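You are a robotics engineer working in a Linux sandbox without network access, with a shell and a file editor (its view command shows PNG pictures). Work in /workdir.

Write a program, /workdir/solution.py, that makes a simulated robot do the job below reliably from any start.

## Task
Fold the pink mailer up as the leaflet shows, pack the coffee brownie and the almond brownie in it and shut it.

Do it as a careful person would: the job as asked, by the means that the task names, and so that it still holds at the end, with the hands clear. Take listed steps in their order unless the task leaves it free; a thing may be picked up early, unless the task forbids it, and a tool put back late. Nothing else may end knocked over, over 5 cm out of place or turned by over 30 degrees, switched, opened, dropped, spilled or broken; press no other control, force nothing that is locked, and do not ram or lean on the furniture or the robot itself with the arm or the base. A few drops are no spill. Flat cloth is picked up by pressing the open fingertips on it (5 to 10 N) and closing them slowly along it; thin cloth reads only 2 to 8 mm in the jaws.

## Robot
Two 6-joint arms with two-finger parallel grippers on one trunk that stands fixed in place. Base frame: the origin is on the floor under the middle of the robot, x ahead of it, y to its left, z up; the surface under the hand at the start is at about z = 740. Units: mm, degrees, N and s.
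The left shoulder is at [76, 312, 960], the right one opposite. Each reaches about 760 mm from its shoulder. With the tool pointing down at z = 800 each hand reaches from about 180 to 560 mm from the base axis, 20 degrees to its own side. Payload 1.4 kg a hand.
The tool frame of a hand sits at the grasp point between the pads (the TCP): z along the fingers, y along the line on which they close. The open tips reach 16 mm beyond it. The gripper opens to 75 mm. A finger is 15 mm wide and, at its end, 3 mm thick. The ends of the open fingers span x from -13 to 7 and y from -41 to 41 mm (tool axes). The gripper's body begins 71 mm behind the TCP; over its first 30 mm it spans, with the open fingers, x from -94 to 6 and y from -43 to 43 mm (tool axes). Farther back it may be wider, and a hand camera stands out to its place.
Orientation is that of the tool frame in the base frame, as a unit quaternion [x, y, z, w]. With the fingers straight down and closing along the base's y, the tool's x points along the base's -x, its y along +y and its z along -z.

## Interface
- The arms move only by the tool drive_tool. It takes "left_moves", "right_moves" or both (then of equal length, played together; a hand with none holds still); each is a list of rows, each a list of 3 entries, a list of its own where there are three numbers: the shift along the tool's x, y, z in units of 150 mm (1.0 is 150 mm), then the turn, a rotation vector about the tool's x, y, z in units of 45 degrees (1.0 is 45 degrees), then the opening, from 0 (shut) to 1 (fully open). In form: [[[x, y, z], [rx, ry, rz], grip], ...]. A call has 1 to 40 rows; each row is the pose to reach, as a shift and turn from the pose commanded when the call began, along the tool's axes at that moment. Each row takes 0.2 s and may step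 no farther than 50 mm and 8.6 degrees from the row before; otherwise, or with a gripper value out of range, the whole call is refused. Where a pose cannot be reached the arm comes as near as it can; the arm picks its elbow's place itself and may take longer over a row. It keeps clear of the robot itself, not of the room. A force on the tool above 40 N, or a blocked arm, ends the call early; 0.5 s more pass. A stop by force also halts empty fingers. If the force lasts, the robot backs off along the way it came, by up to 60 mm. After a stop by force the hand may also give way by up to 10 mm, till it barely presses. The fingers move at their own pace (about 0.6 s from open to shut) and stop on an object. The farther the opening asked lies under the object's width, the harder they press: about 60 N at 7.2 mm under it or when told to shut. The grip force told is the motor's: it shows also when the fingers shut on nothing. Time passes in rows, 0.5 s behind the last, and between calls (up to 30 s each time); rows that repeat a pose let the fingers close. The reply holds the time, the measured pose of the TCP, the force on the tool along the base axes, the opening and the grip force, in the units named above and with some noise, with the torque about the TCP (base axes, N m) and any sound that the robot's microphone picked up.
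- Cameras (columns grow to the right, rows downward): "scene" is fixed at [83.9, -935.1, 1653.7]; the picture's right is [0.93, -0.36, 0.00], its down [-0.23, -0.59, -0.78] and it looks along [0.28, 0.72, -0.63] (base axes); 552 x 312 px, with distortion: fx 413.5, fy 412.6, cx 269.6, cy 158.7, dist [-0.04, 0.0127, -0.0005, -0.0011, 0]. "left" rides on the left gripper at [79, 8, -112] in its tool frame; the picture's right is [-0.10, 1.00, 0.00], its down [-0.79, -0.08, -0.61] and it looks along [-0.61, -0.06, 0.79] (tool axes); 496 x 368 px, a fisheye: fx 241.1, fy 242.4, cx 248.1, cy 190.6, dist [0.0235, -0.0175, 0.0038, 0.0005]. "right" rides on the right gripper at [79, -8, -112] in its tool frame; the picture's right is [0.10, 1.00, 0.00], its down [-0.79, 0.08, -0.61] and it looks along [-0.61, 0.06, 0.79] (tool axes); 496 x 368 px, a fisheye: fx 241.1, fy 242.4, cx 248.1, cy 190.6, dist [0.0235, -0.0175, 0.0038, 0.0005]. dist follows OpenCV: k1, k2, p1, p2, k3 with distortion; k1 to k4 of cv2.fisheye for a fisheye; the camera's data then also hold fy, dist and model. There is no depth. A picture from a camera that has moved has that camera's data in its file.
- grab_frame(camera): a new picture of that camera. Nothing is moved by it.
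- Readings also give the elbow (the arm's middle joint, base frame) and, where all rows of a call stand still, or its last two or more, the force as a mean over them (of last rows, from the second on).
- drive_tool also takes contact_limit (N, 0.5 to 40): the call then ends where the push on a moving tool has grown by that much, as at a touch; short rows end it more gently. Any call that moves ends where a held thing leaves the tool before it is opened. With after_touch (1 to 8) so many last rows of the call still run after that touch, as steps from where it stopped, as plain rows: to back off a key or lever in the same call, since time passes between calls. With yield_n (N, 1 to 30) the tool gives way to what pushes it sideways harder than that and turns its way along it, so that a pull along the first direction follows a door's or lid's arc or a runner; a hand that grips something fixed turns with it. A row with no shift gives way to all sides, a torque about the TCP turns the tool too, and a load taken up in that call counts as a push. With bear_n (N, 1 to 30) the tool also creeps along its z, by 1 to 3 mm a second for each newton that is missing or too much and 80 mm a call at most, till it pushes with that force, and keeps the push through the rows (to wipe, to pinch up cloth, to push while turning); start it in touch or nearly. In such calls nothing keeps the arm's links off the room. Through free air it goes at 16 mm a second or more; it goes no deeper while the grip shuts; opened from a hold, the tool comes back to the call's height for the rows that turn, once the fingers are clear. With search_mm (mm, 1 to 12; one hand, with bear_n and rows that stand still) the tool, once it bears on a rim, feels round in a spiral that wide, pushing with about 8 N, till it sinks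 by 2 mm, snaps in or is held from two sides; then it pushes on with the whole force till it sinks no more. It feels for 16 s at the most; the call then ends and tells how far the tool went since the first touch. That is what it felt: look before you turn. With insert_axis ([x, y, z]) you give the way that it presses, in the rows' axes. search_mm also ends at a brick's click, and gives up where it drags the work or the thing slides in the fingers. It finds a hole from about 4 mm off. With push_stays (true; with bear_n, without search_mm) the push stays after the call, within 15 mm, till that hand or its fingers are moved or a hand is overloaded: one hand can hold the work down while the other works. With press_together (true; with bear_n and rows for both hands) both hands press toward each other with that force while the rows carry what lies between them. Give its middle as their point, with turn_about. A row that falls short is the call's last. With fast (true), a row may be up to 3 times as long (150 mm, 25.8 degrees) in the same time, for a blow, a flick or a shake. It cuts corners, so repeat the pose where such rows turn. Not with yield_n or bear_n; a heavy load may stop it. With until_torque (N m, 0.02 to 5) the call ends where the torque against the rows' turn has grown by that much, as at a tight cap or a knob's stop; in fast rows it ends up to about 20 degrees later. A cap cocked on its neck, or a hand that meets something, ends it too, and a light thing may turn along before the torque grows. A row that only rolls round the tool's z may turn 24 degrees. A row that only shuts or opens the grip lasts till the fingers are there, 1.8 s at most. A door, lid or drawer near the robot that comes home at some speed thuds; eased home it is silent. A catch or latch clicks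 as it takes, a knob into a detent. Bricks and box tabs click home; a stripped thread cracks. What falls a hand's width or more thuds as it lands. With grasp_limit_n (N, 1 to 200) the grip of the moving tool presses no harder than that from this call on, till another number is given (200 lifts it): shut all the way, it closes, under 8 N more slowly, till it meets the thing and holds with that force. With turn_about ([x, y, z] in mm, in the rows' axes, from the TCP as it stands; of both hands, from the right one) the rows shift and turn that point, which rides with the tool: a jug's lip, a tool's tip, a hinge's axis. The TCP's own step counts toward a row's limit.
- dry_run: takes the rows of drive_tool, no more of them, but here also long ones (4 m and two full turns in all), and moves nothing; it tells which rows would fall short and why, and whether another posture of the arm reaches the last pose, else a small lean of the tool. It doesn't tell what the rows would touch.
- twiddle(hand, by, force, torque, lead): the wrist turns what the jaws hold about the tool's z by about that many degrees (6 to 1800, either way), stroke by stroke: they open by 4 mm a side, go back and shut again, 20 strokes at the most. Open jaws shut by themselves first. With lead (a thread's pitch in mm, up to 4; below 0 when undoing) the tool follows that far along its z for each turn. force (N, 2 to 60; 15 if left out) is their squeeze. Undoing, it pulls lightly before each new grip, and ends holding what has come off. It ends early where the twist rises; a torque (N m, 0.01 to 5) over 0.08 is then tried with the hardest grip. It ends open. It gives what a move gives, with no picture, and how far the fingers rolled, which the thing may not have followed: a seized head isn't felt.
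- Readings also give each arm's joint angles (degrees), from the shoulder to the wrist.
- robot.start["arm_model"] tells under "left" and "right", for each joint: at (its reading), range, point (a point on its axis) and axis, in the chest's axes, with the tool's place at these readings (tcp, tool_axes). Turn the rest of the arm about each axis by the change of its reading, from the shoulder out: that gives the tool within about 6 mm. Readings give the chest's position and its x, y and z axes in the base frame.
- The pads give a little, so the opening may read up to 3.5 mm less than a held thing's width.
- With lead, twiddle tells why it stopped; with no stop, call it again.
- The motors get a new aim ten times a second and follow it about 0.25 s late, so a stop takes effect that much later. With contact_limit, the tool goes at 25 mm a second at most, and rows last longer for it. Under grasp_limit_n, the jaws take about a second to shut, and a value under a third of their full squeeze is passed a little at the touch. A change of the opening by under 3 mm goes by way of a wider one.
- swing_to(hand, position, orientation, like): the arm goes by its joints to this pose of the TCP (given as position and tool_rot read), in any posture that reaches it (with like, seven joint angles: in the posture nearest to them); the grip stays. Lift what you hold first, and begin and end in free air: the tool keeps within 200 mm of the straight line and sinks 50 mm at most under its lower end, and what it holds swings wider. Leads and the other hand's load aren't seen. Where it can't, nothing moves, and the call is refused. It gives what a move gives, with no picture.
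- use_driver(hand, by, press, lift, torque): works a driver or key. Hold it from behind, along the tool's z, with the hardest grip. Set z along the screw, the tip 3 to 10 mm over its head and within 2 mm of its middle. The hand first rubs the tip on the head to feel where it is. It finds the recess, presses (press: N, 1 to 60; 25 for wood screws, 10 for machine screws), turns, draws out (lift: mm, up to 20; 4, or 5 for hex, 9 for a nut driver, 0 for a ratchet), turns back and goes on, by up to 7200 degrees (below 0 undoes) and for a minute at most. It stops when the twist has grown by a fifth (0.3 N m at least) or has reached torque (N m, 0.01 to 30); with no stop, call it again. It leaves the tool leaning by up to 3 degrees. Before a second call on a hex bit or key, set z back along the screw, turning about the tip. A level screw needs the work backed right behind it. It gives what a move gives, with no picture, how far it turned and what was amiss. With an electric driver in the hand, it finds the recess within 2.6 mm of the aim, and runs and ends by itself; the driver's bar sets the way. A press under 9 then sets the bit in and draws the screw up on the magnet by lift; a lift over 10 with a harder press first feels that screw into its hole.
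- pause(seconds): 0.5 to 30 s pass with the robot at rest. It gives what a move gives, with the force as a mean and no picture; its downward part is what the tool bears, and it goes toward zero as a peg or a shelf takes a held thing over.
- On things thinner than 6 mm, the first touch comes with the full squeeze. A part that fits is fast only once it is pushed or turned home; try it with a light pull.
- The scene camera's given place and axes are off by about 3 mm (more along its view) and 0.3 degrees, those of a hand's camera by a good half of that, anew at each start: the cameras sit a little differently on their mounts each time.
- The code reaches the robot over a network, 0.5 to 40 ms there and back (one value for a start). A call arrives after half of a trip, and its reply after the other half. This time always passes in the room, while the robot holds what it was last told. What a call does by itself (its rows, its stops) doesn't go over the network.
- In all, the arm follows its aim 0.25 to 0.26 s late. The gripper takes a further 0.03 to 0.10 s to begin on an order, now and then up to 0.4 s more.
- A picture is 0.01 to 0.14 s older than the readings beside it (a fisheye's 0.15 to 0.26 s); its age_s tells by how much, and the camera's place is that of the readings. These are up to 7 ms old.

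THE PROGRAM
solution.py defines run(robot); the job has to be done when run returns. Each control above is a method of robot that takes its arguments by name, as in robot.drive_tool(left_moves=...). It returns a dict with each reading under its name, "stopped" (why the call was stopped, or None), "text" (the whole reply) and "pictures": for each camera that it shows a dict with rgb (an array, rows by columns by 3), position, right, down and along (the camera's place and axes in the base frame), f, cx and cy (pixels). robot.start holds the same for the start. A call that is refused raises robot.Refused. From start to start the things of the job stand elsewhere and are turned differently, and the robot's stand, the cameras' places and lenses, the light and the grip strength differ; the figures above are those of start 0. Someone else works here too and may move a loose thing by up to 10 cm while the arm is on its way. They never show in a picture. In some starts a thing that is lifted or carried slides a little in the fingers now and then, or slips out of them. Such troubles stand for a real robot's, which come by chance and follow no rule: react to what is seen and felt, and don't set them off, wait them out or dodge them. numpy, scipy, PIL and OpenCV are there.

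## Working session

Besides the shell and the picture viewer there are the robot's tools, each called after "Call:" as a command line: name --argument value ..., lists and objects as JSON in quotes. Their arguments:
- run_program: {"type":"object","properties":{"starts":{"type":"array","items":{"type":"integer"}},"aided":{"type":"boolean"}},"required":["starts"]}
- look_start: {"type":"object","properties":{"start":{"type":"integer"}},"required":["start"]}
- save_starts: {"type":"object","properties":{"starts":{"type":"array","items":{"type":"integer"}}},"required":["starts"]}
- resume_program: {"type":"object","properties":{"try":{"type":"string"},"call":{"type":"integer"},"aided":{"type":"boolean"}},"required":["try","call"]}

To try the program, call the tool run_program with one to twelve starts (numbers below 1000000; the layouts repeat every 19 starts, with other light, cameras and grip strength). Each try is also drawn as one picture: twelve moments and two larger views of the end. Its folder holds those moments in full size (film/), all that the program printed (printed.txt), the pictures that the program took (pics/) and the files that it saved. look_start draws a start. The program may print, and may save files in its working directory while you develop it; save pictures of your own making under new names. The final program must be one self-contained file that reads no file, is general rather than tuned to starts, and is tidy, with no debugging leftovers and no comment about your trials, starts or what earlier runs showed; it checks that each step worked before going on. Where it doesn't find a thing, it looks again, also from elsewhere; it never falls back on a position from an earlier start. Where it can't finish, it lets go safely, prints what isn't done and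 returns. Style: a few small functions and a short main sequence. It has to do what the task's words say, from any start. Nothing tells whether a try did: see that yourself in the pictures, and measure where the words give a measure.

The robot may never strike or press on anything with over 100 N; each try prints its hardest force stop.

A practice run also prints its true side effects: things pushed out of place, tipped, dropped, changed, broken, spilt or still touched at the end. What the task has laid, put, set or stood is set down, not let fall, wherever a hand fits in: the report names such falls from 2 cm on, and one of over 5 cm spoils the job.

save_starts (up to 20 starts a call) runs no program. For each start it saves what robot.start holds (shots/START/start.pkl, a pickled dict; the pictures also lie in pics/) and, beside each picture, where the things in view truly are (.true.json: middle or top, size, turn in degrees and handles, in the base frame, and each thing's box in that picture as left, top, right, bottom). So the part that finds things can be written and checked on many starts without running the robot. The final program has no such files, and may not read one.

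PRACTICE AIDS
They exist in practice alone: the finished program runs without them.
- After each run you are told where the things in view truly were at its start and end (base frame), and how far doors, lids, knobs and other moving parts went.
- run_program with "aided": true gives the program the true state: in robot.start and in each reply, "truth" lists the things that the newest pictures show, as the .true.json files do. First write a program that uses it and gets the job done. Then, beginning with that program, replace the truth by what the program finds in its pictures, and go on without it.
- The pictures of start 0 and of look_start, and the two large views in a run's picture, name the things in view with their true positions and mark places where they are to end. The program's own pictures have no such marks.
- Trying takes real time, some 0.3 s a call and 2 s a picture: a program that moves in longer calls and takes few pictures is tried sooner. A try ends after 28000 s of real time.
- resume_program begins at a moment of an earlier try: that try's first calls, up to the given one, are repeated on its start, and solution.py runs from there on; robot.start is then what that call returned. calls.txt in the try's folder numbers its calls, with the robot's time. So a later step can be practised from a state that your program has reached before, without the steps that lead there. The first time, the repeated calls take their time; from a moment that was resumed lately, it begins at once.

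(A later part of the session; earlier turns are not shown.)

```bash
cd /workdir; ls dev; wc -l dev/p*.py
```

```text
a_balls.py
a_err.py
a_fric.py
a_grip.py
a_ident.py
a_outl.py
a_views.py
bot0.py
cam.py
draw.py
dry.py
e1.py
e10.py
e11.py
e12.py
e13.py
e14.py
e15.py
e16.py
e17.py
e18.py
e19.py
e2.py
e20.py
e3.py
e4.py
e5.py
e6.py
e7.py
e8.py
e9.py
e_ident.py
e_views.py
f.sh
g.sh
geo.py
harness.py
kin.py
last.sh
loc.py
log.sh
mk.py
mont.py
old_p6.txt
old_p7.txt
old_seat.txt
outl0.py
p1_math.py
p2_arm.py
p3_cam.py
p4_model.py
p5_see.py
p6_moves.py
p7_fold.py
p8_lid.py
pics.py
rect0.py
sim.py
t_arm.py
util.py
   94 dev/p1_math.py
  316 dev/p2_arm.py
   42 dev/p3_cam.py
   70 dev/p4_model.py
   52 dev/p5_see.py
   53 dev/p6_moves.py
  234 dev/p7_fold.py
   38 dev/p8_lid.py
   13 dev/pics.py
  912 total
```

```bash
cd /workdir/dev; cat p1_math.py p2_arm.py
```

```text
"""Folds the mailer blank into a box, packs both brownies and shuts the lid. Units: mm, degrees, N."""
import re

import cv2
import numpy as np
from scipy.spatial.transform import Rotation

X, Y, Z = np.eye(3)


class NotDone(Exception):
    """A step of the job could not be finished."""


# ---------------------------------------------------------------- poses

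def unit(v):
    v = np.asarray(v, float)
    return v / np.linalg.norm(v)


def sin(degrees):
    return np.sin(np.radians(degrees))


def cos(degrees):
    return np.cos(np.radians(degrees))


def heading(v):
    return np.degrees(np.arctan2(v[1], v[0]))


def wrap(degrees):
    return (degrees + 180) % 360 - 180


def turn(vector):
    """The rotation matrix of a rotation vector."""
    return cv2.Rodrigues(np.radians(np.asarray(vector, float)))[0]


def turn_of(R):
    return Rotation.from_matrix(R).as_rotvec(degrees=True)


def pose(p=(0, 0, 0), R=None):
    T = np.eye(4)
    T[:3, 3] = p
    if R is not None:
        T[:3, :3] = R
    return T


def nudge(x):
    return pose(x[:3], turn(x[3:6]))


def inv(T):
    return pose(-T[:3, :3].T @ T[:3, 3], T[:3, :3].T)


def apply(T, p):
    return np.asarray(p, float) @ T[:3, :3].T + T[:3, 3]


def hinge(point, vector):
    R = turn(vector)
    return pose(np.asarray(point, float) - R @ np.asarray(point, float), R)


def apart(A, B):
    """The shift and the turn that lead from pose A to pose B."""
    return np.r_[B[:3, 3] - A[:3, 3], turn_of(B[:3, :3] @ A[:3, :3].T)]


def between(A, B, share):
    d = share * apart(A, B)
    return pose(A[:3, 3] + d[:3], turn(d[3:]) @ A[:3, :3])


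def facing(along, camera):
    """The tool's orientation with the fingers along one direction and the camera's side towards another."""
    z = unit(along)
    x = unit(np.asarray(camera, float) - z * np.dot(camera, z))
    return np.column_stack([x, np.cross(z, x), z])


def slopes(function, x, step=0.01):
    """A function's value and its derivatives."""
    value = function(x)
    return value, np.array([(function(x + step * e) - value) / step for e in np.eye(len(x))]).T


# ---------------------------------------------------------------- arms

SHOULDER, UPPER, FORE, CRANK, WRIST = 20.0, 264.0, 252.25, 13.772, 73.8
WRIST_IN_TOOL = np.array([-44.0, 0.0, -166.55])
TIP = np.array([0.0, 0.0, 16.0])
LOW = np.array([-148, -88, 2, -88, 2, -118]) + 3.0
HIGH = np.array([173, 118, 175, 88, 178, 118]) - 3.0
FRICTION = np.array([0.25, 0.95, 0.75, 0.55, 0.55, 0.55])
STIFFNESS = np.array([80, 80, 80, 10, 10, 10]) * 1000 * np.pi / 180
ERROR_SPREAD = np.r_[[2.5] * 6, 15, 15, 5, 0.7, 0.7, 0.7, 1.2, 1.2, 1.2, 0.2, 0.2, 0.2, 0.3, 0.3, 0.3, [0.15] * 6]
HAND = np.array([(-44, 0, -135, 32), (-44, 0, -108, 32), (80, 0, -118, 19), (45, 0, -121, 9), (15, 0, -121, 9)]
                + [(x, y, -83, 17) for x in (-84, -60, -36, -10) for y in (-36, -12, 12, 36)], float)
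FINGER = np.array([(1.5, 1, 14.5, 1.8), (-6, 1, 14.5, 1.8), (1, 2, 4, 2.5), (-15, 2, 4, 2.5), (0, 3.5, -9, 4), (-13, 3.5, -9, 4),
                   (-26, 3.5, -9, 4), (-3, 6.5, -24, 7), (-20, 6.5, -24, 7), (-36, 6.5, -24, 7), (-6, 11, -42, 11),
                   (-27, 11, -42, 11), (-48, 11, -42, 11), (-8, 17, -60, 13), (-34, 17, -60, 13), (-60, 15, -58, 13), (-86, 12, -62, 12)])
FLIP = np.diag([-1.0, 1.0, -1.0])
ROBOT = pose([0, 0, 741.5], turn(Z * -90))


def loads(q):
    """The shares of their greatest weight that the three pitch joints bear."""
    hand = 1.7 * sin(q[1] + q[2] + q[3])
    fore = hand + 5.2 * sin(q[1] + q[2] - CRANK)
    return np.array([(fore + 8.5 * sin(q[1])) / 12, fore / 6, hand / 1.7])


class Arm:
    """One arm: its kinematics, the errors of its readings and what it was last told."""

    def __init__(self, start, name):
        self.name, self.side = name, 1 if name == "right" else -1
        chest = pose(start["chest position"], Rotation.from_matrix(np.array(start["chest axes"]).T).as_matrix())
        self.base = chest @ pose([60, -300 * self.side, 0])
        self.mirror = np.diag([1.0, self.side, 1.0, 1.0])
        self.error = np.zeros(len(ERROR_SPREAD))
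        self.sights = []
        self.lead, self.drag, self.push, self.grip = np.zeros(6), np.zeros((2, 6)), np.zeros(3), 1.0
        self.command, self.point = None, TIP
        self.read(start)
        self.q = self.angles.copy()

    def read(self, reply):
        self.reading = pose(reply[self.name + "_position"], Rotation.from_quat(reply[self.name + "_tool_rot"]).as_matrix())
        self.angles = self.inverse(self.reading)
        self.gap = reply[self.name + "_finger_gap"]
        self.force = np.array(reply[self.name + "_contact_force"])

    def rest(self):
        self.command, self.q, self.lead, self.push = self.reading, self.angles, np.zeros(6), np.zeros(3)

    def forward(self, q):
        pitch, fore = q[1] + q[2] + q[3] - 180, q[1] + q[2] - CRANK
        out = SHOULDER + UPPER * sin(q[1]) + FORE * sin(fore) - WRIST * sin(pitch)
        up = UPPER * cos(q[1]) + FORE * cos(fore) - WRIST * cos(pitch)
        R = turn(Z * q[0]) @ turn(Y * pitch) @ turn(X * (90 - q[4])) @ turn(Z * -q[5]) @ FLIP
        T = pose(np.array([out * cos(q[0]), out * sin(q[0]), up]) - R @ WRIST_IN_TOOL, R)
        return self.base @ self.mirror @ T @ self.mirror

    def inverse(self, T):
        """The joint angles for a pose as it is read; they may lie beyond the limits."""
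        T = self.mirror @ inv(self.base) @ T @ self.mirror
        wrist = apply(T, WRIST_IN_TOOL)
        swing = heading(wrist)
        M = turn(Z * -swing) @ T[:3, :3] @ FLIP
        pitch, lean = np.degrees([np.arctan2(M[0, 2], M[2, 2]), np.arcsin(np.clip(-M[1, 2], -1, 1))])
        out = np.hypot(*wrist[:2]) - SHOULDER + WRIST * sin(pitch)
        up = wrist[2] + WRIST * cos(pitch)
        bend = np.degrees(np.arccos(np.clip((out ** 2 + up ** 2 - UPPER ** 2 - FORE ** 2) / (2 * UPPER * FORE), -1, 1)))
        raised = heading([up, out]) - heading([UPPER + FORE * cos(bend), FORE * sin(bend)])
        elbow = bend + CRANK
        return np.array([swing, raised, elbow, pitch + 180 - raised - elbow, 90 - lean, -heading([M[1, 1], M[1, 0]])])

    def slack(self, q, lead, error):
        return error[:6] + np.r_[0, error[18:21] * loads(q), 0, 0] + error[21:27] * lead

    def truly(self, q, lead=None, error=None):
        """Where the tool really is when the joints read q."""
        error = self.error if error is None else error
        slack = self.slack(q, self.lead if lead is None else lead, error)
        return self.base @ nudge(error[6:12]) @ inv(self.base) @ self.forward(q + slack)

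    def joints_for(self, T):
        """The readings at which the tool really is at this pose."""
        q = self.inverse(self.base @ inv(nudge(self.error[6:12])) @ inv(self.base) @ T)
        return q - self.slack(q, self.lead, self.error)

    def room(self, T):
        """By how many degrees the joints stay within their limits at this pose."""
        q = self.joints_for(T)
        return min((q - LOW).min(), (HIGH - q).min(), q[2] - CRANK - 8)

    @property
    def aim(self):
        return self.truly(self.q)

    @property
    def place(self):
        return self.truly(self.angles)

    def balls(self, q, gap):
        """Spheres (x, y, z, radius) that cover the arm from the shoulder to the fingertips."""
        T = self.truly(q)
        shift = T @ inv(self.forward(q))
        pitch, fore = q[1] + q[2] + q[3], q[1] + q[2] - CRANK
        shoulder = np.array([SHOULDER, 0, 0])
        elbow = shoulder + UPPER * np.array([sin(q[1]), 0, cos(q[1])])
        knuckle = elbow + FORE * np.array([sin(fore), 0, cos(fore)])
        wrist = knuckle + WRIST * np.array([sin(pitch), 0, cos(pitch)])
        crook = elbow + 60 * np.array([-cos(q[1] + q[2]), 0, sin(q[1] + q[2])])
        links = np.vstack([np.linspace(shoulder, elbow, 7), np.linspace(crook, knuckle, 8),
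                           wrist + np.outer([0, 45, 75], [-cos(pitch), 0, sin(pitch)])])
        links = apply(shift @ self.base @ self.mirror @ pose(R=turn(Z * q[0])), links)
        fingers = [FINGER[:, :3] * [1, s, 1] + [0, s * gap / 2, 0] for s in (1, -1)]
        return np.c_[np.vstack([links, apply(T, np.vstack([HAND[:, :3], *fingers]))]),
                     np.r_[[38] * 6, 48, 46, [32] * 6, 42, 36, 36, 34, HAND[:, 3], FINGER[:, 3], FINGER[:, 3]]]

    def camera_pose(self, q, lead, mount, error):
        return self.truly(q, lead, error) @ mount @ nudge(error[12:18])

    def calibrate(self):
        """Fits the errors of the readings to the camera poses that were seen."""
        def misfit(x):
            rows = [weight @ apart(np.eye(4), inv(seen) @ self.camera_pose(q, lead, mount, x))
                    for q, lead, mount, seen, weight in self.sights]
            return np.concatenate(rows + [x / ERROR_SPREAD])

        for _ in range(3):
            value, J = slopes(misfit, self.error)
            self.error = self.error - np.linalg.lstsq(J, value, rcond=None)[0]

    def row(self, q, grip, push, point):
        """The next commanded pose: it leads the joints by their friction and by the force that is asked."""
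        self.lead = np.clip(self.lead + (q - self.q) / 0.15, -1, 1)
        self.q, self.grip, self.push, self.point = q, grip, push, point
        told = q + self.lead * FRICTION * np.r_[1, 0.6 + 0.7 * loads(q)[0], 1, 1, 1, 1]
        told = told + (self.drag[0] * (1 - self.lead) + self.drag[1] * (1 + self.lead)) / 2
        if push.any():
            told = told + slopes(lambda a: apply(self.forward(a), point), q)[1].T @ push * 180 / np.pi / STIFFNESS
        return self.forward(np.clip(told, LOW - 2, HIGH + 2))

    def learn(self, moved):
        """Takes what is left of a free move as friction, and leads each joint towards its aim again."""
        short = self.q - self.angles
        for j in np.flatnonzero((moved * self.lead > 0.1) | (short * self.lead > 0.1)):
            if abs(self.lead[j]) > 0.9:
                way = int(self.lead[j] > 0)
                self.drag[way, j] = np.clip(self.drag[way, j] + 0.8 * short[j], -1, 1)
        self.lead = np.where(abs(short) > 0.2, np.sign(short), self.lead)


def clearance(a, b):
    """The least distance between two sets of spheres."""
    return (np.linalg.norm(a[:, None, :3] - b[None, :, :3], axis=2) - a[:, None, 3] - b[None, :, 3]).min()


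def spot(p, lean=(0, 0), camera=-90):
    """A fingertip's pose: its place, how far the hand leans towards x and y, and the heading of the camera's side."""
    along = -np.r_[np.tan(np.radians(lean)), 1]
    return pose(p, facing(along, [cos(camera), sin(camera), 0]))


class Path:
    """The rows of one arm, from where it was last sent.

    They are given as poses of a point of the tool in a frame whose x points to the arm's own side.
    """

    def __init__(self, arm, frame=ROBOT, tip=TIP):
        self.arm, self.rows, self.q, self.grip = arm, [], arm.q, arm.grip
        self.frame, self.tool = frame @ np.diag([arm.side, 1, 1, 1]), pose(-np.asarray(tip, float)) @ arm.mirror
        self.T, self.push = self.local(arm.aim), arm.push @ self.frame[:3, :3]

    def local(self, T):
        return inv(self.frame) @ T @ inv(self.tool)

    def joints(self, T):
        return self.arm.joints_for(self.frame @ T @ self.tool)

    def add(self, q):
        self.q = np.clip(q, LOW, HIGH)
        self.rows.append((self.q, self.grip, self.frame[:3, :3] @ self.push, inv(self.tool)[:3, 3]))

    def to(self, goal=None, pace=30.0, push=None, rows=1):
        """A straight move, at so many mm a row, while the force at the point changes to the one given."""
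        start, first = self.T, self.push
        goal = start if goal is None else goal
        push = first if push is None else np.asarray(push, float)
        d = apart(start, goal)
        n = int(np.ceil(max(rows, np.linalg.norm(d[:3]) / pace, np.linalg.norm(d[3:]) / min(6, pace / 2.5),
                            np.linalg.norm(push - first) / 3) - 1e-6))
        for i in range(1, n + 1):
            self.push = first + (push - first) * i / n
            self.add(self.joints(between(start, goal, i / n)))
        self.T = goal
        return self

    def by(self, shift, **how):
        return self.to(pose(shift) @ self.T, **how)

    def swing(self, goal):
        """A move by the joints, which never sinks under its lower end."""
        first, last = self.q, np.clip(self.joints(goal), LOW, HIGH)
        trail = [self.arm.truly(first + (last - first) * s) for s in np.linspace(0, 1, 9)]
        steps = np.array([apart(a, b) for a, b in zip(trail, trail[1:])]).reshape(8, 2, 3)
        n = int(8 * (np.linalg.norm(steps, axis=2) / [34, 6]).max()) + 1
        for i in range(1, n + 1):
            T = self.local(self.arm.truly(first + (last - first) * i / n))
            T[2, 3] = max(T[2, 3], min(self.T[2, 3], goal[2, 3]))
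            self.add(self.joints(T))
        self.T = goal
        return self

    def jaws(self, gap, rows=0):
        self.grip = float(np.clip(gap / 75, 0, 1))
        return self.wait(rows)

    def wait(self, rows):
        for _ in range(rows):
            self.add(self.q)
        return self


class Hands:
    """Both arms, and the calls that move them."""

    heard = ""

    def __init__(self, robot):
        self.robot = robot
        self.left, self.right = Arm(robot.start, "left"), Arm(robot.start, "right")
        self.both = (self.left, self.right)

    def path(self, arm, tip=TIP):
        return Path(arm, self.box, tip)

    def other(self, arm):
        return self.left if arm is self.right else self.right

    def heed(self, reply):
        self.reply = reply
        self.heard += " ".join(re.findall("heard: (.*)", reply["text"]))
        for arm in self.both:
            arm.read(reply)

    def anchor(self, arm):
        """Sends an arm to where it is, so that its commanded pose is known again."""
        arm.rest()
        self.heed(self.robot.swing_to(hand=arm.name, position=arm.command[:3, 3].tolist(),
                                      orientation=Rotation.from_matrix(arm.command[:3, :3]).as_quat().tolist()))

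    def send(self, rows, **options):
        """Drives through the first of these poses in one call; gives the ones that are left."""
        arms, steps = list(rows[0]), []
        last = {arm: arm.command for arm in arms}
        for row in rows:
            n = int((np.linalg.norm([apart(last[arm], row[arm][0]).reshape(2, 3) for arm in arms], axis=2) / [47, 7]).max()) + 1
            steps += [{arm: (between(last[arm], row[arm][0], k / n), row[arm][1]) for arm in arms} for k in range(1, n + 1)]
            last = {arm: row[arm][0] for arm in arms}
        moves, count = {arm.name + "_moves": [] for arm in arms}, 0
        while count < min(40, len(steps)) and all(not m or np.linalg.norm(m[-1][1]) < 2.3 for m in moves.values()):
            for arm, (T, grip) in steps[count].items():
                D = inv(arm.command) @ T
                moves[arm.name + "_moves"].append([(D[:3, 3] / 150).tolist(), (turn_of(D[:3, :3]) / 45).tolist(), grip])
            count += 1
        self.heed(self.robot.drive_tool(**moves, **options))
        unheld = re.search(r"row (\d+).*left the tool", self.reply["stopped"] or "")
        if unheld:
            idle = {arm: (arm.command, arm.grip) for arm in self.both if arm.command is not None}
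            for arm in self.both:
                arm.command = arm.reading
            return [{**idle, **row} for row in steps[min(int(unheld[1]), len(steps) - 1):]]
        for arm in arms:
            arm.command = steps[count - 1][arm][0]
        return steps[count:]

    def play(self, *paths, **options):
        """Runs the paths side by side; False where a force cut them short."""
        count = max(len(path.rows) for path in paths)
        for path in paths:
            if path.arm.command is None:
                self.anchor(path.arm)
            path.wait(count - len(path.rows))
        rows = [{path.arm: (path.arm.row(*path.rows[i]), path.rows[i][1]) for path in paths} for i in range(count)]
        while rows:
            rows = self.send(rows, **options)
            if self.reply["stopped"] and "left the tool" not in self.reply["stopped"]:
                for arm in self.both:
                    arm.rest()
                return False
            if "out of reach" in self.reply["text"]:
                for path in paths:
                    path.arm.command = None
                raise NotDone("an arm could not follow its path")
        return True

    def place(self, *paths, within=1.5):
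        """Runs free moves and corrects their ends by the readings."""
        for _ in range(4):
            before = [path.arm.angles for path in paths]
            if not self.play(*[path.wait(2) for path in paths]):
                return False
            off = [path.arm for path in paths if np.linalg.norm(apart(path.arm.place, path.arm.aim)[:3]) > within]
            for path, angles in zip(paths, before):
                lead = path.arm.lead
                path.arm.learn(path.arm.angles - angles)
                if path.arm not in off:
                    path.arm.lead = lead
            if not off:
                break
            paths = [Path(arm) for arm in off]
        return True

    def look(self, name):
        return Camera(self.robot.grab_frame(camera=name)["pictures"][name])
```

```bash
cd /workdir/dev; cat p3_cam.py p4_model.py p5_see.py p6_moves.py
```

```text
# ---------------------------------------------------------------- cameras

class Camera:
    """A picture with its lens and its pose (x right, y down, z along the view)."""

    def __init__(self, picture):
        self.rgb = np.ascontiguousarray(picture["rgb"])
        self.focal = np.array([picture["f"], picture.get("fy", picture["f"])], float)
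        self.centre = np.array([picture["cx"], picture["cy"]], float)
        self.dist = np.array(picture.get("dist", np.zeros(5)), float)
        self.fisheye = picture.get("model") == "fisheye"
        axes = np.column_stack([picture["right"], picture["down"], picture["along"]])
        self.pose = pose(picture["position"], Rotation.from_matrix(axes).as_matrix())

    def pixels(self, p):
        """Pixels of points given in the camera's own frame; -1000 where they lie behind it."""
        k, r = self.dist, np.hypot(p[..., 0], p[..., 1]) + 1e-9
        theta = np.arctan2(r, p[..., 2])
        if self.fisheye:
            t2 = theta ** 2
            xy = p[..., :2] * (theta * (1 + t2 * (k[0] + t2 * (k[1] + t2 * (k[2] + t2 * k[3])))) / r)[..., None]
        else:
            z = np.maximum(p[..., 2], 1e-3)
            x, y = p[..., 0] / z, p[..., 1] / z
            r2 = np.minimum(x * x + y * y, 4)
            g = 1 + r2 * (k[0] + r2 * (k[1] + r2 * k[4]))
            xy = np.stack([x * g + 2 * k[2] * x * y + k[3] * (r2 + 2 * x * x),
                           y * g + 2 * k[3] * x * y + k[2] * (r2 + 2 * y * y)], -1)
        return np.where((theta < (1.4 if self.fisheye else 1.0))[..., None], xy * self.focal + self.centre, -1000.0)

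    def project(self, points):
        return self.pixels(apply(inv(self.pose), points))

    def sample(self, image, px):
        shape = px.shape[:-1]
        flat = px.reshape(-1, 2).astype(np.float32)
        pad = -len(flat) % 1000
        flat = np.vstack([flat, np.zeros((pad, 2), np.float32)]).reshape(-1, 1000, 2)
        out = cv2.remap(image, flat, None, cv2.INTER_LINEAR)
        return out.reshape((-1,) + image.shape[2:])[:int(np.prod(shape))].reshape(shape + image.shape[2:])


# ---------------------------------------------------------------- the mailer
# Its frame: x to the right, y towards the lid, z up, from the middle of the floor's card.

TABLE, CARD = 740.0, 3.0
SIDE, END, HEIGHT = 98.3, 61.5, 63.0
EAR, RIM, INNER, LID, WING = 94.8, 161.5, 168.1, 244.2, 87.0


def mirrored(half):
    return half + [(-x, y) for x, y in half[::-1]]


def panels():
    """Each panel's parent, a point and the axis of its crease, and its outline in the flat blank."""
    notch = [(0, -114.8), (7.1, -117.5), (10.5, -124.5)]
    parts = {"floor": (None, None, None, mirrored([(SIDE, -END), (SIDE, END)])),
             "front": ("floor", (0, -END), -X, mirrored(notch + [(EAR, -124.5), (EAR, -END)])),
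             "back": ("floor", (0, END), X, mirrored([(EAR, END), (EAR, END + HEIGHT)])),
             "lid": ("back", (0, END + HEIGHT), X, mirrored([(WING, END + HEIGHT), (WING, LID)])),
             "tuck": ("lid", (0, LID), X, mirrored([(82.8, LID), (82.8, 284), (77, 295), (67, 301)]))}
    ear = [(EAR, 64), (153.2, 64), (153.2, 107.5), (128, 121.2), (EAR, 123.5)]
    wing = [(WING, 126), (107.5, 132.8), (126.3, 152), (141.7, 176.5), (141.7, 220), (WING, 238)]
    inner = [(INNER, 59.3), (230.4, 56.8), (230.4, 44), (233.2, 43), (233.2, 22), (230.4, 21)]
    for s in (1, -1):
        def part(parent, x, outline, flip=1):
            return parent, (s * x, 0), -s * Y, [(s * u, flip * v) for u, v in outline][::s * flip]

        parts["front ear", s] = part("front", EAR, ear, -1)
        parts["back ear", s] = part("back", EAR, ear)
        parts["wing", s] = part("lid", WING, wing)
        parts["outer", s] = part("floor", SIDE, [(SIDE, -END), (RIM, -END), (RIM, END), (SIDE, END)])
        parts["rim", s] = part(("outer", s), RIM, [(RIM, -59.6), (INNER, -59.3), (INNER, 59.3), (RIM, 59.6)])
        parts["inner", s] = part(("rim", s), INNER, [(u, -v) for u, v in inner] + inner[::-1])
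    return parts


PANELS = panels()


def folded(name, angles):
    """Takes points of a panel from the flat blank to where these angles put them."""
    parent, point, axis, _ = PANELS[name]
    if parent is None:
        return np.eye(4)
    return folded(parent, angles) @ hinge((*point, 0), axis * angles.get(name, 0))


def on_card(points):
    """Which points of the plane lie on the flat blank."""
    outlines = [np.float32(outline) for *_, outline in PANELS.values()]
    return np.array([any(cv2.pointPolygonTest(o, (float(x), float(y)), False) >= 0 for o in outlines) for x, y in points])


def cut_edges(name, step=3.0):
    """Points along a panel's free edges, and the outward directions there."""
    corners = np.array(PANELS[name][3], float)
    points, outward = [], []
    for a, b in zip(corners, np.roll(corners, -1, 0)):
        n = int(np.linalg.norm(b - a) / step)
        points += [a + (b - a) * (i + 0.5) / n for i in range(n)]
        outward += [unit([b[1] - a[1], a[0] - b[0]]) for _ in range(n)]
    points, outward = np.array(points), np.array(outward)
    free = ~(on_card(points + 1.0 * outward) | on_card(points + 5.0 * outward))
    return np.c_[points, np.full(len(points), CARD / 2)][free], np.c_[outward, np.zeros(len(points))][free]


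EDGES = {name: cut_edges(name) for name in PANELS}
OUTLINE, OUTWARD = (np.vstack(column) for column in zip(*EDGES.values()))


# ---------------------------------------------------------------- seeing

def pinkness(rgb):
    logs = np.log(cv2.GaussianBlur(rgb.astype(np.float32), (0, 0), 0.7) + 12)
    return logs[..., 0] + logs[..., 2] - 2 * logs[..., 1]


def find_edges(camera, points, outward, reach):
    """Where the pink ends, near these points of the camera's frame: pixels, normals and which were found."""
    px = camera.pixels(points)
    normal = camera.pixels(points + outward) - px
    normal /= np.linalg.norm(normal, axis=1)[:, None] + 1e-9
    d = np.arange(-reach - 3, reach + 3.01, 0.5)
    line = px[:, None] + d[None, :, None] * normal[:, None]
    pink, light = camera.sample(pinkness(camera.rgb), line), camera.sample(camera.rgb.max(2), line)
    fall = (pink[:, 4:-8] - pink[:, 8:-4]) * (np.minimum(light[:, :-12], light[:, 12:]) > 80)
    k, i = fall[:, 1:-1].argmax(1) + 1, np.arange(len(px))
    a, b, c = fall[i, k - 1], fall[i, k], fall[i, k + 1]
    shift = d[6:-6][k] + 0.25 * np.clip((a - c) / (a - 2 * b + c - 1e-9), -2, 2)
    return px + shift[:, None] * normal, normal, b > 0.15


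def fit_blank(camera, seen, reaches=(25, 15, 8, 4, 3)):
    """The flat blank's pose in the camera's frame, how firmly the edges fix it, and how many agree."""
    along = np.cross(Z, OUTWARD)
    for reach in reaches:
        points = apply(seen, OUTLINE)
        tangent = camera.pixels(points + along @ seen[:3, :3].T) - camera.pixels(points)
        target, _, found = find_edges(camera, points, OUTWARD @ seen[:3, :3].T, reach)
        normal = (tangent[:, ::-1] * [1, -1] / (np.linalg.norm(tangent, axis=1)[:, None] + 1e-9))[found]
        for _ in range(5):
            miss, J = slopes(lambda x: ((camera.pixels(apply(nudge(x) @ seen, OUTLINE[found])) - target[found]) * normal).sum(1), np.zeros(6))
            weight = 1 / (1 + (miss / (0.3 + reach / 8)) ** 2)
            firm = (J.T * weight) @ J + np.diag([1, 1, 1, 10, 10, 10]) * (0.3 if reach > 10 else 1e-3)
            seen = nudge(-np.linalg.solve(firm, (J.T * weight) @ miss)) @ seen
    return seen, firm, int((abs(miss) < 0.8).sum())


def sight(hands, arm, box):
    """Takes the flat blank, as this arm's camera sees it, for the arm's calibration."""
    camera = hands.look(arm.name)
    mount = inv(arm.reading) @ camera.pose
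    guess = arm.camera_pose(arm.angles, arm.lead, mount, arm.error)
    seen, firm, agree = fit_blank(camera, inv(guess) @ box)
    if agree < 110:
        return False
    spread = 8 * np.linalg.inv(firm) + np.diag([0.4, 0.4, 0.4, 0.1, 0.1, 0.1]) ** 2
    arm.sights.append((arm.angles, arm.lead, mount, box @ inv(seen), np.linalg.cholesky(np.linalg.inv(spread)).T))
    arm.calibrate()
    return True


# ---------------------------------------------------------------- moves

PAD, CORNER, SLOPE, CHISEL, HEEL = np.array([(-2.0, 0, 16), (4, 0, 16), (-41, 0, -26), (4, 20, 16), (6, 0, -71)])
ENDS = {"front": -1, "back": 1}


def leaning(p, lean, towards=0, roll=0):
    """A fingertip's pose: the hand leans towards a heading, and so does its camera unless the hand is rolled."""
    return pose(p, turn(Z * towards) @ turn(Y * lean) @ turn(Z * roll) @ np.diag([1.0, -1, -1]))


def hold(hands, arm, p, lean, towards, gap=45, force=18):
    """Presses the card down under both fingertips; the push stays."""
    down = leaning((*p, 1.5), lean, towards)
    above = pose(-down[:3, 2] * 40 + Z * 70) @ down
    hands.place(hands.path(arm, CORNER).jaws(gap).swing(above).to(pose(Z * 25) @ down).to(pose(Z * 8) @ down, pace=9))
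    hands.play(hands.path(arm, CORNER).to(down, pace=1.5).to(push=-Z * force).wait(1))


def lift_off(hands, arm, up=90):
    return hands.path(arm, arm.point * [1, arm.side, 1]).to(push=[0, 0, 0]).by(Z * up)


class Span:
    """A pinch that lifts a flat flap: one fingertip stands in its crease, the other takes its edge, and the hand rolls."""

    def __init__(self, hands, arm, crease, inward, camera, width, lean=0):
        self.hands, self.arm, self.inward, self.width = hands, arm, inward, width
        self.start = spot((*crease, 0), lean * np.array([cos(camera), sin(camera)]), camera)
        self.x = 4 if lean else -2

    def path(self, gap):
        return self.hands.path(self.arm, [self.x, np.sign(self.start[:3, 1] @ self.inward) * gap / 2, 16])

    def at(self, roll, inside, up):
        return pose(self.start[:3, 3] + self.inward * inside + Z * up, turn(np.cross(Z, self.inward) * roll) @ self.start[:3, :3])

    def lift(self, top):
        hands, width, inside = self.hands, self.width, (72 - self.width) / 2 - 1.5
        hands.place(self.path(72).jaws(72).swing(self.at(-2, inside, 76)).to(self.at(-2, inside, 6)))
        hands.play(self.path(72).to(self.at(-2, inside, 1), pace=1.2).to(push=-Z * 9).wait(1))
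        hands.play(self.path(72).jaws(width + 1, 3).to(push=-Z * 18).jaws(width - 6, 4), grasp_limit_n=20)
        report(hands, 'squeezed')
        hands.play(self.path(width).to(self.at(top, -1.5, 1), pace=6).wait(1))
        report(hands, f'roll {top}', self.arm.name)

    def drop(self, roll, gap=72):
        hands = self.hands
        hands.play(self.path(self.width).to(self.at(roll, -1.5, 1), pace=6).wait(1))
        hands.play(self.path(gap).jaws(gap, 3))
        path = self.path(gap).to(push=[0, 0, 0])
        hands.play(path.by(-path.T[:3, 2] * 45, pace=12))
        report(hands, 'opened', self.arm.name)
```

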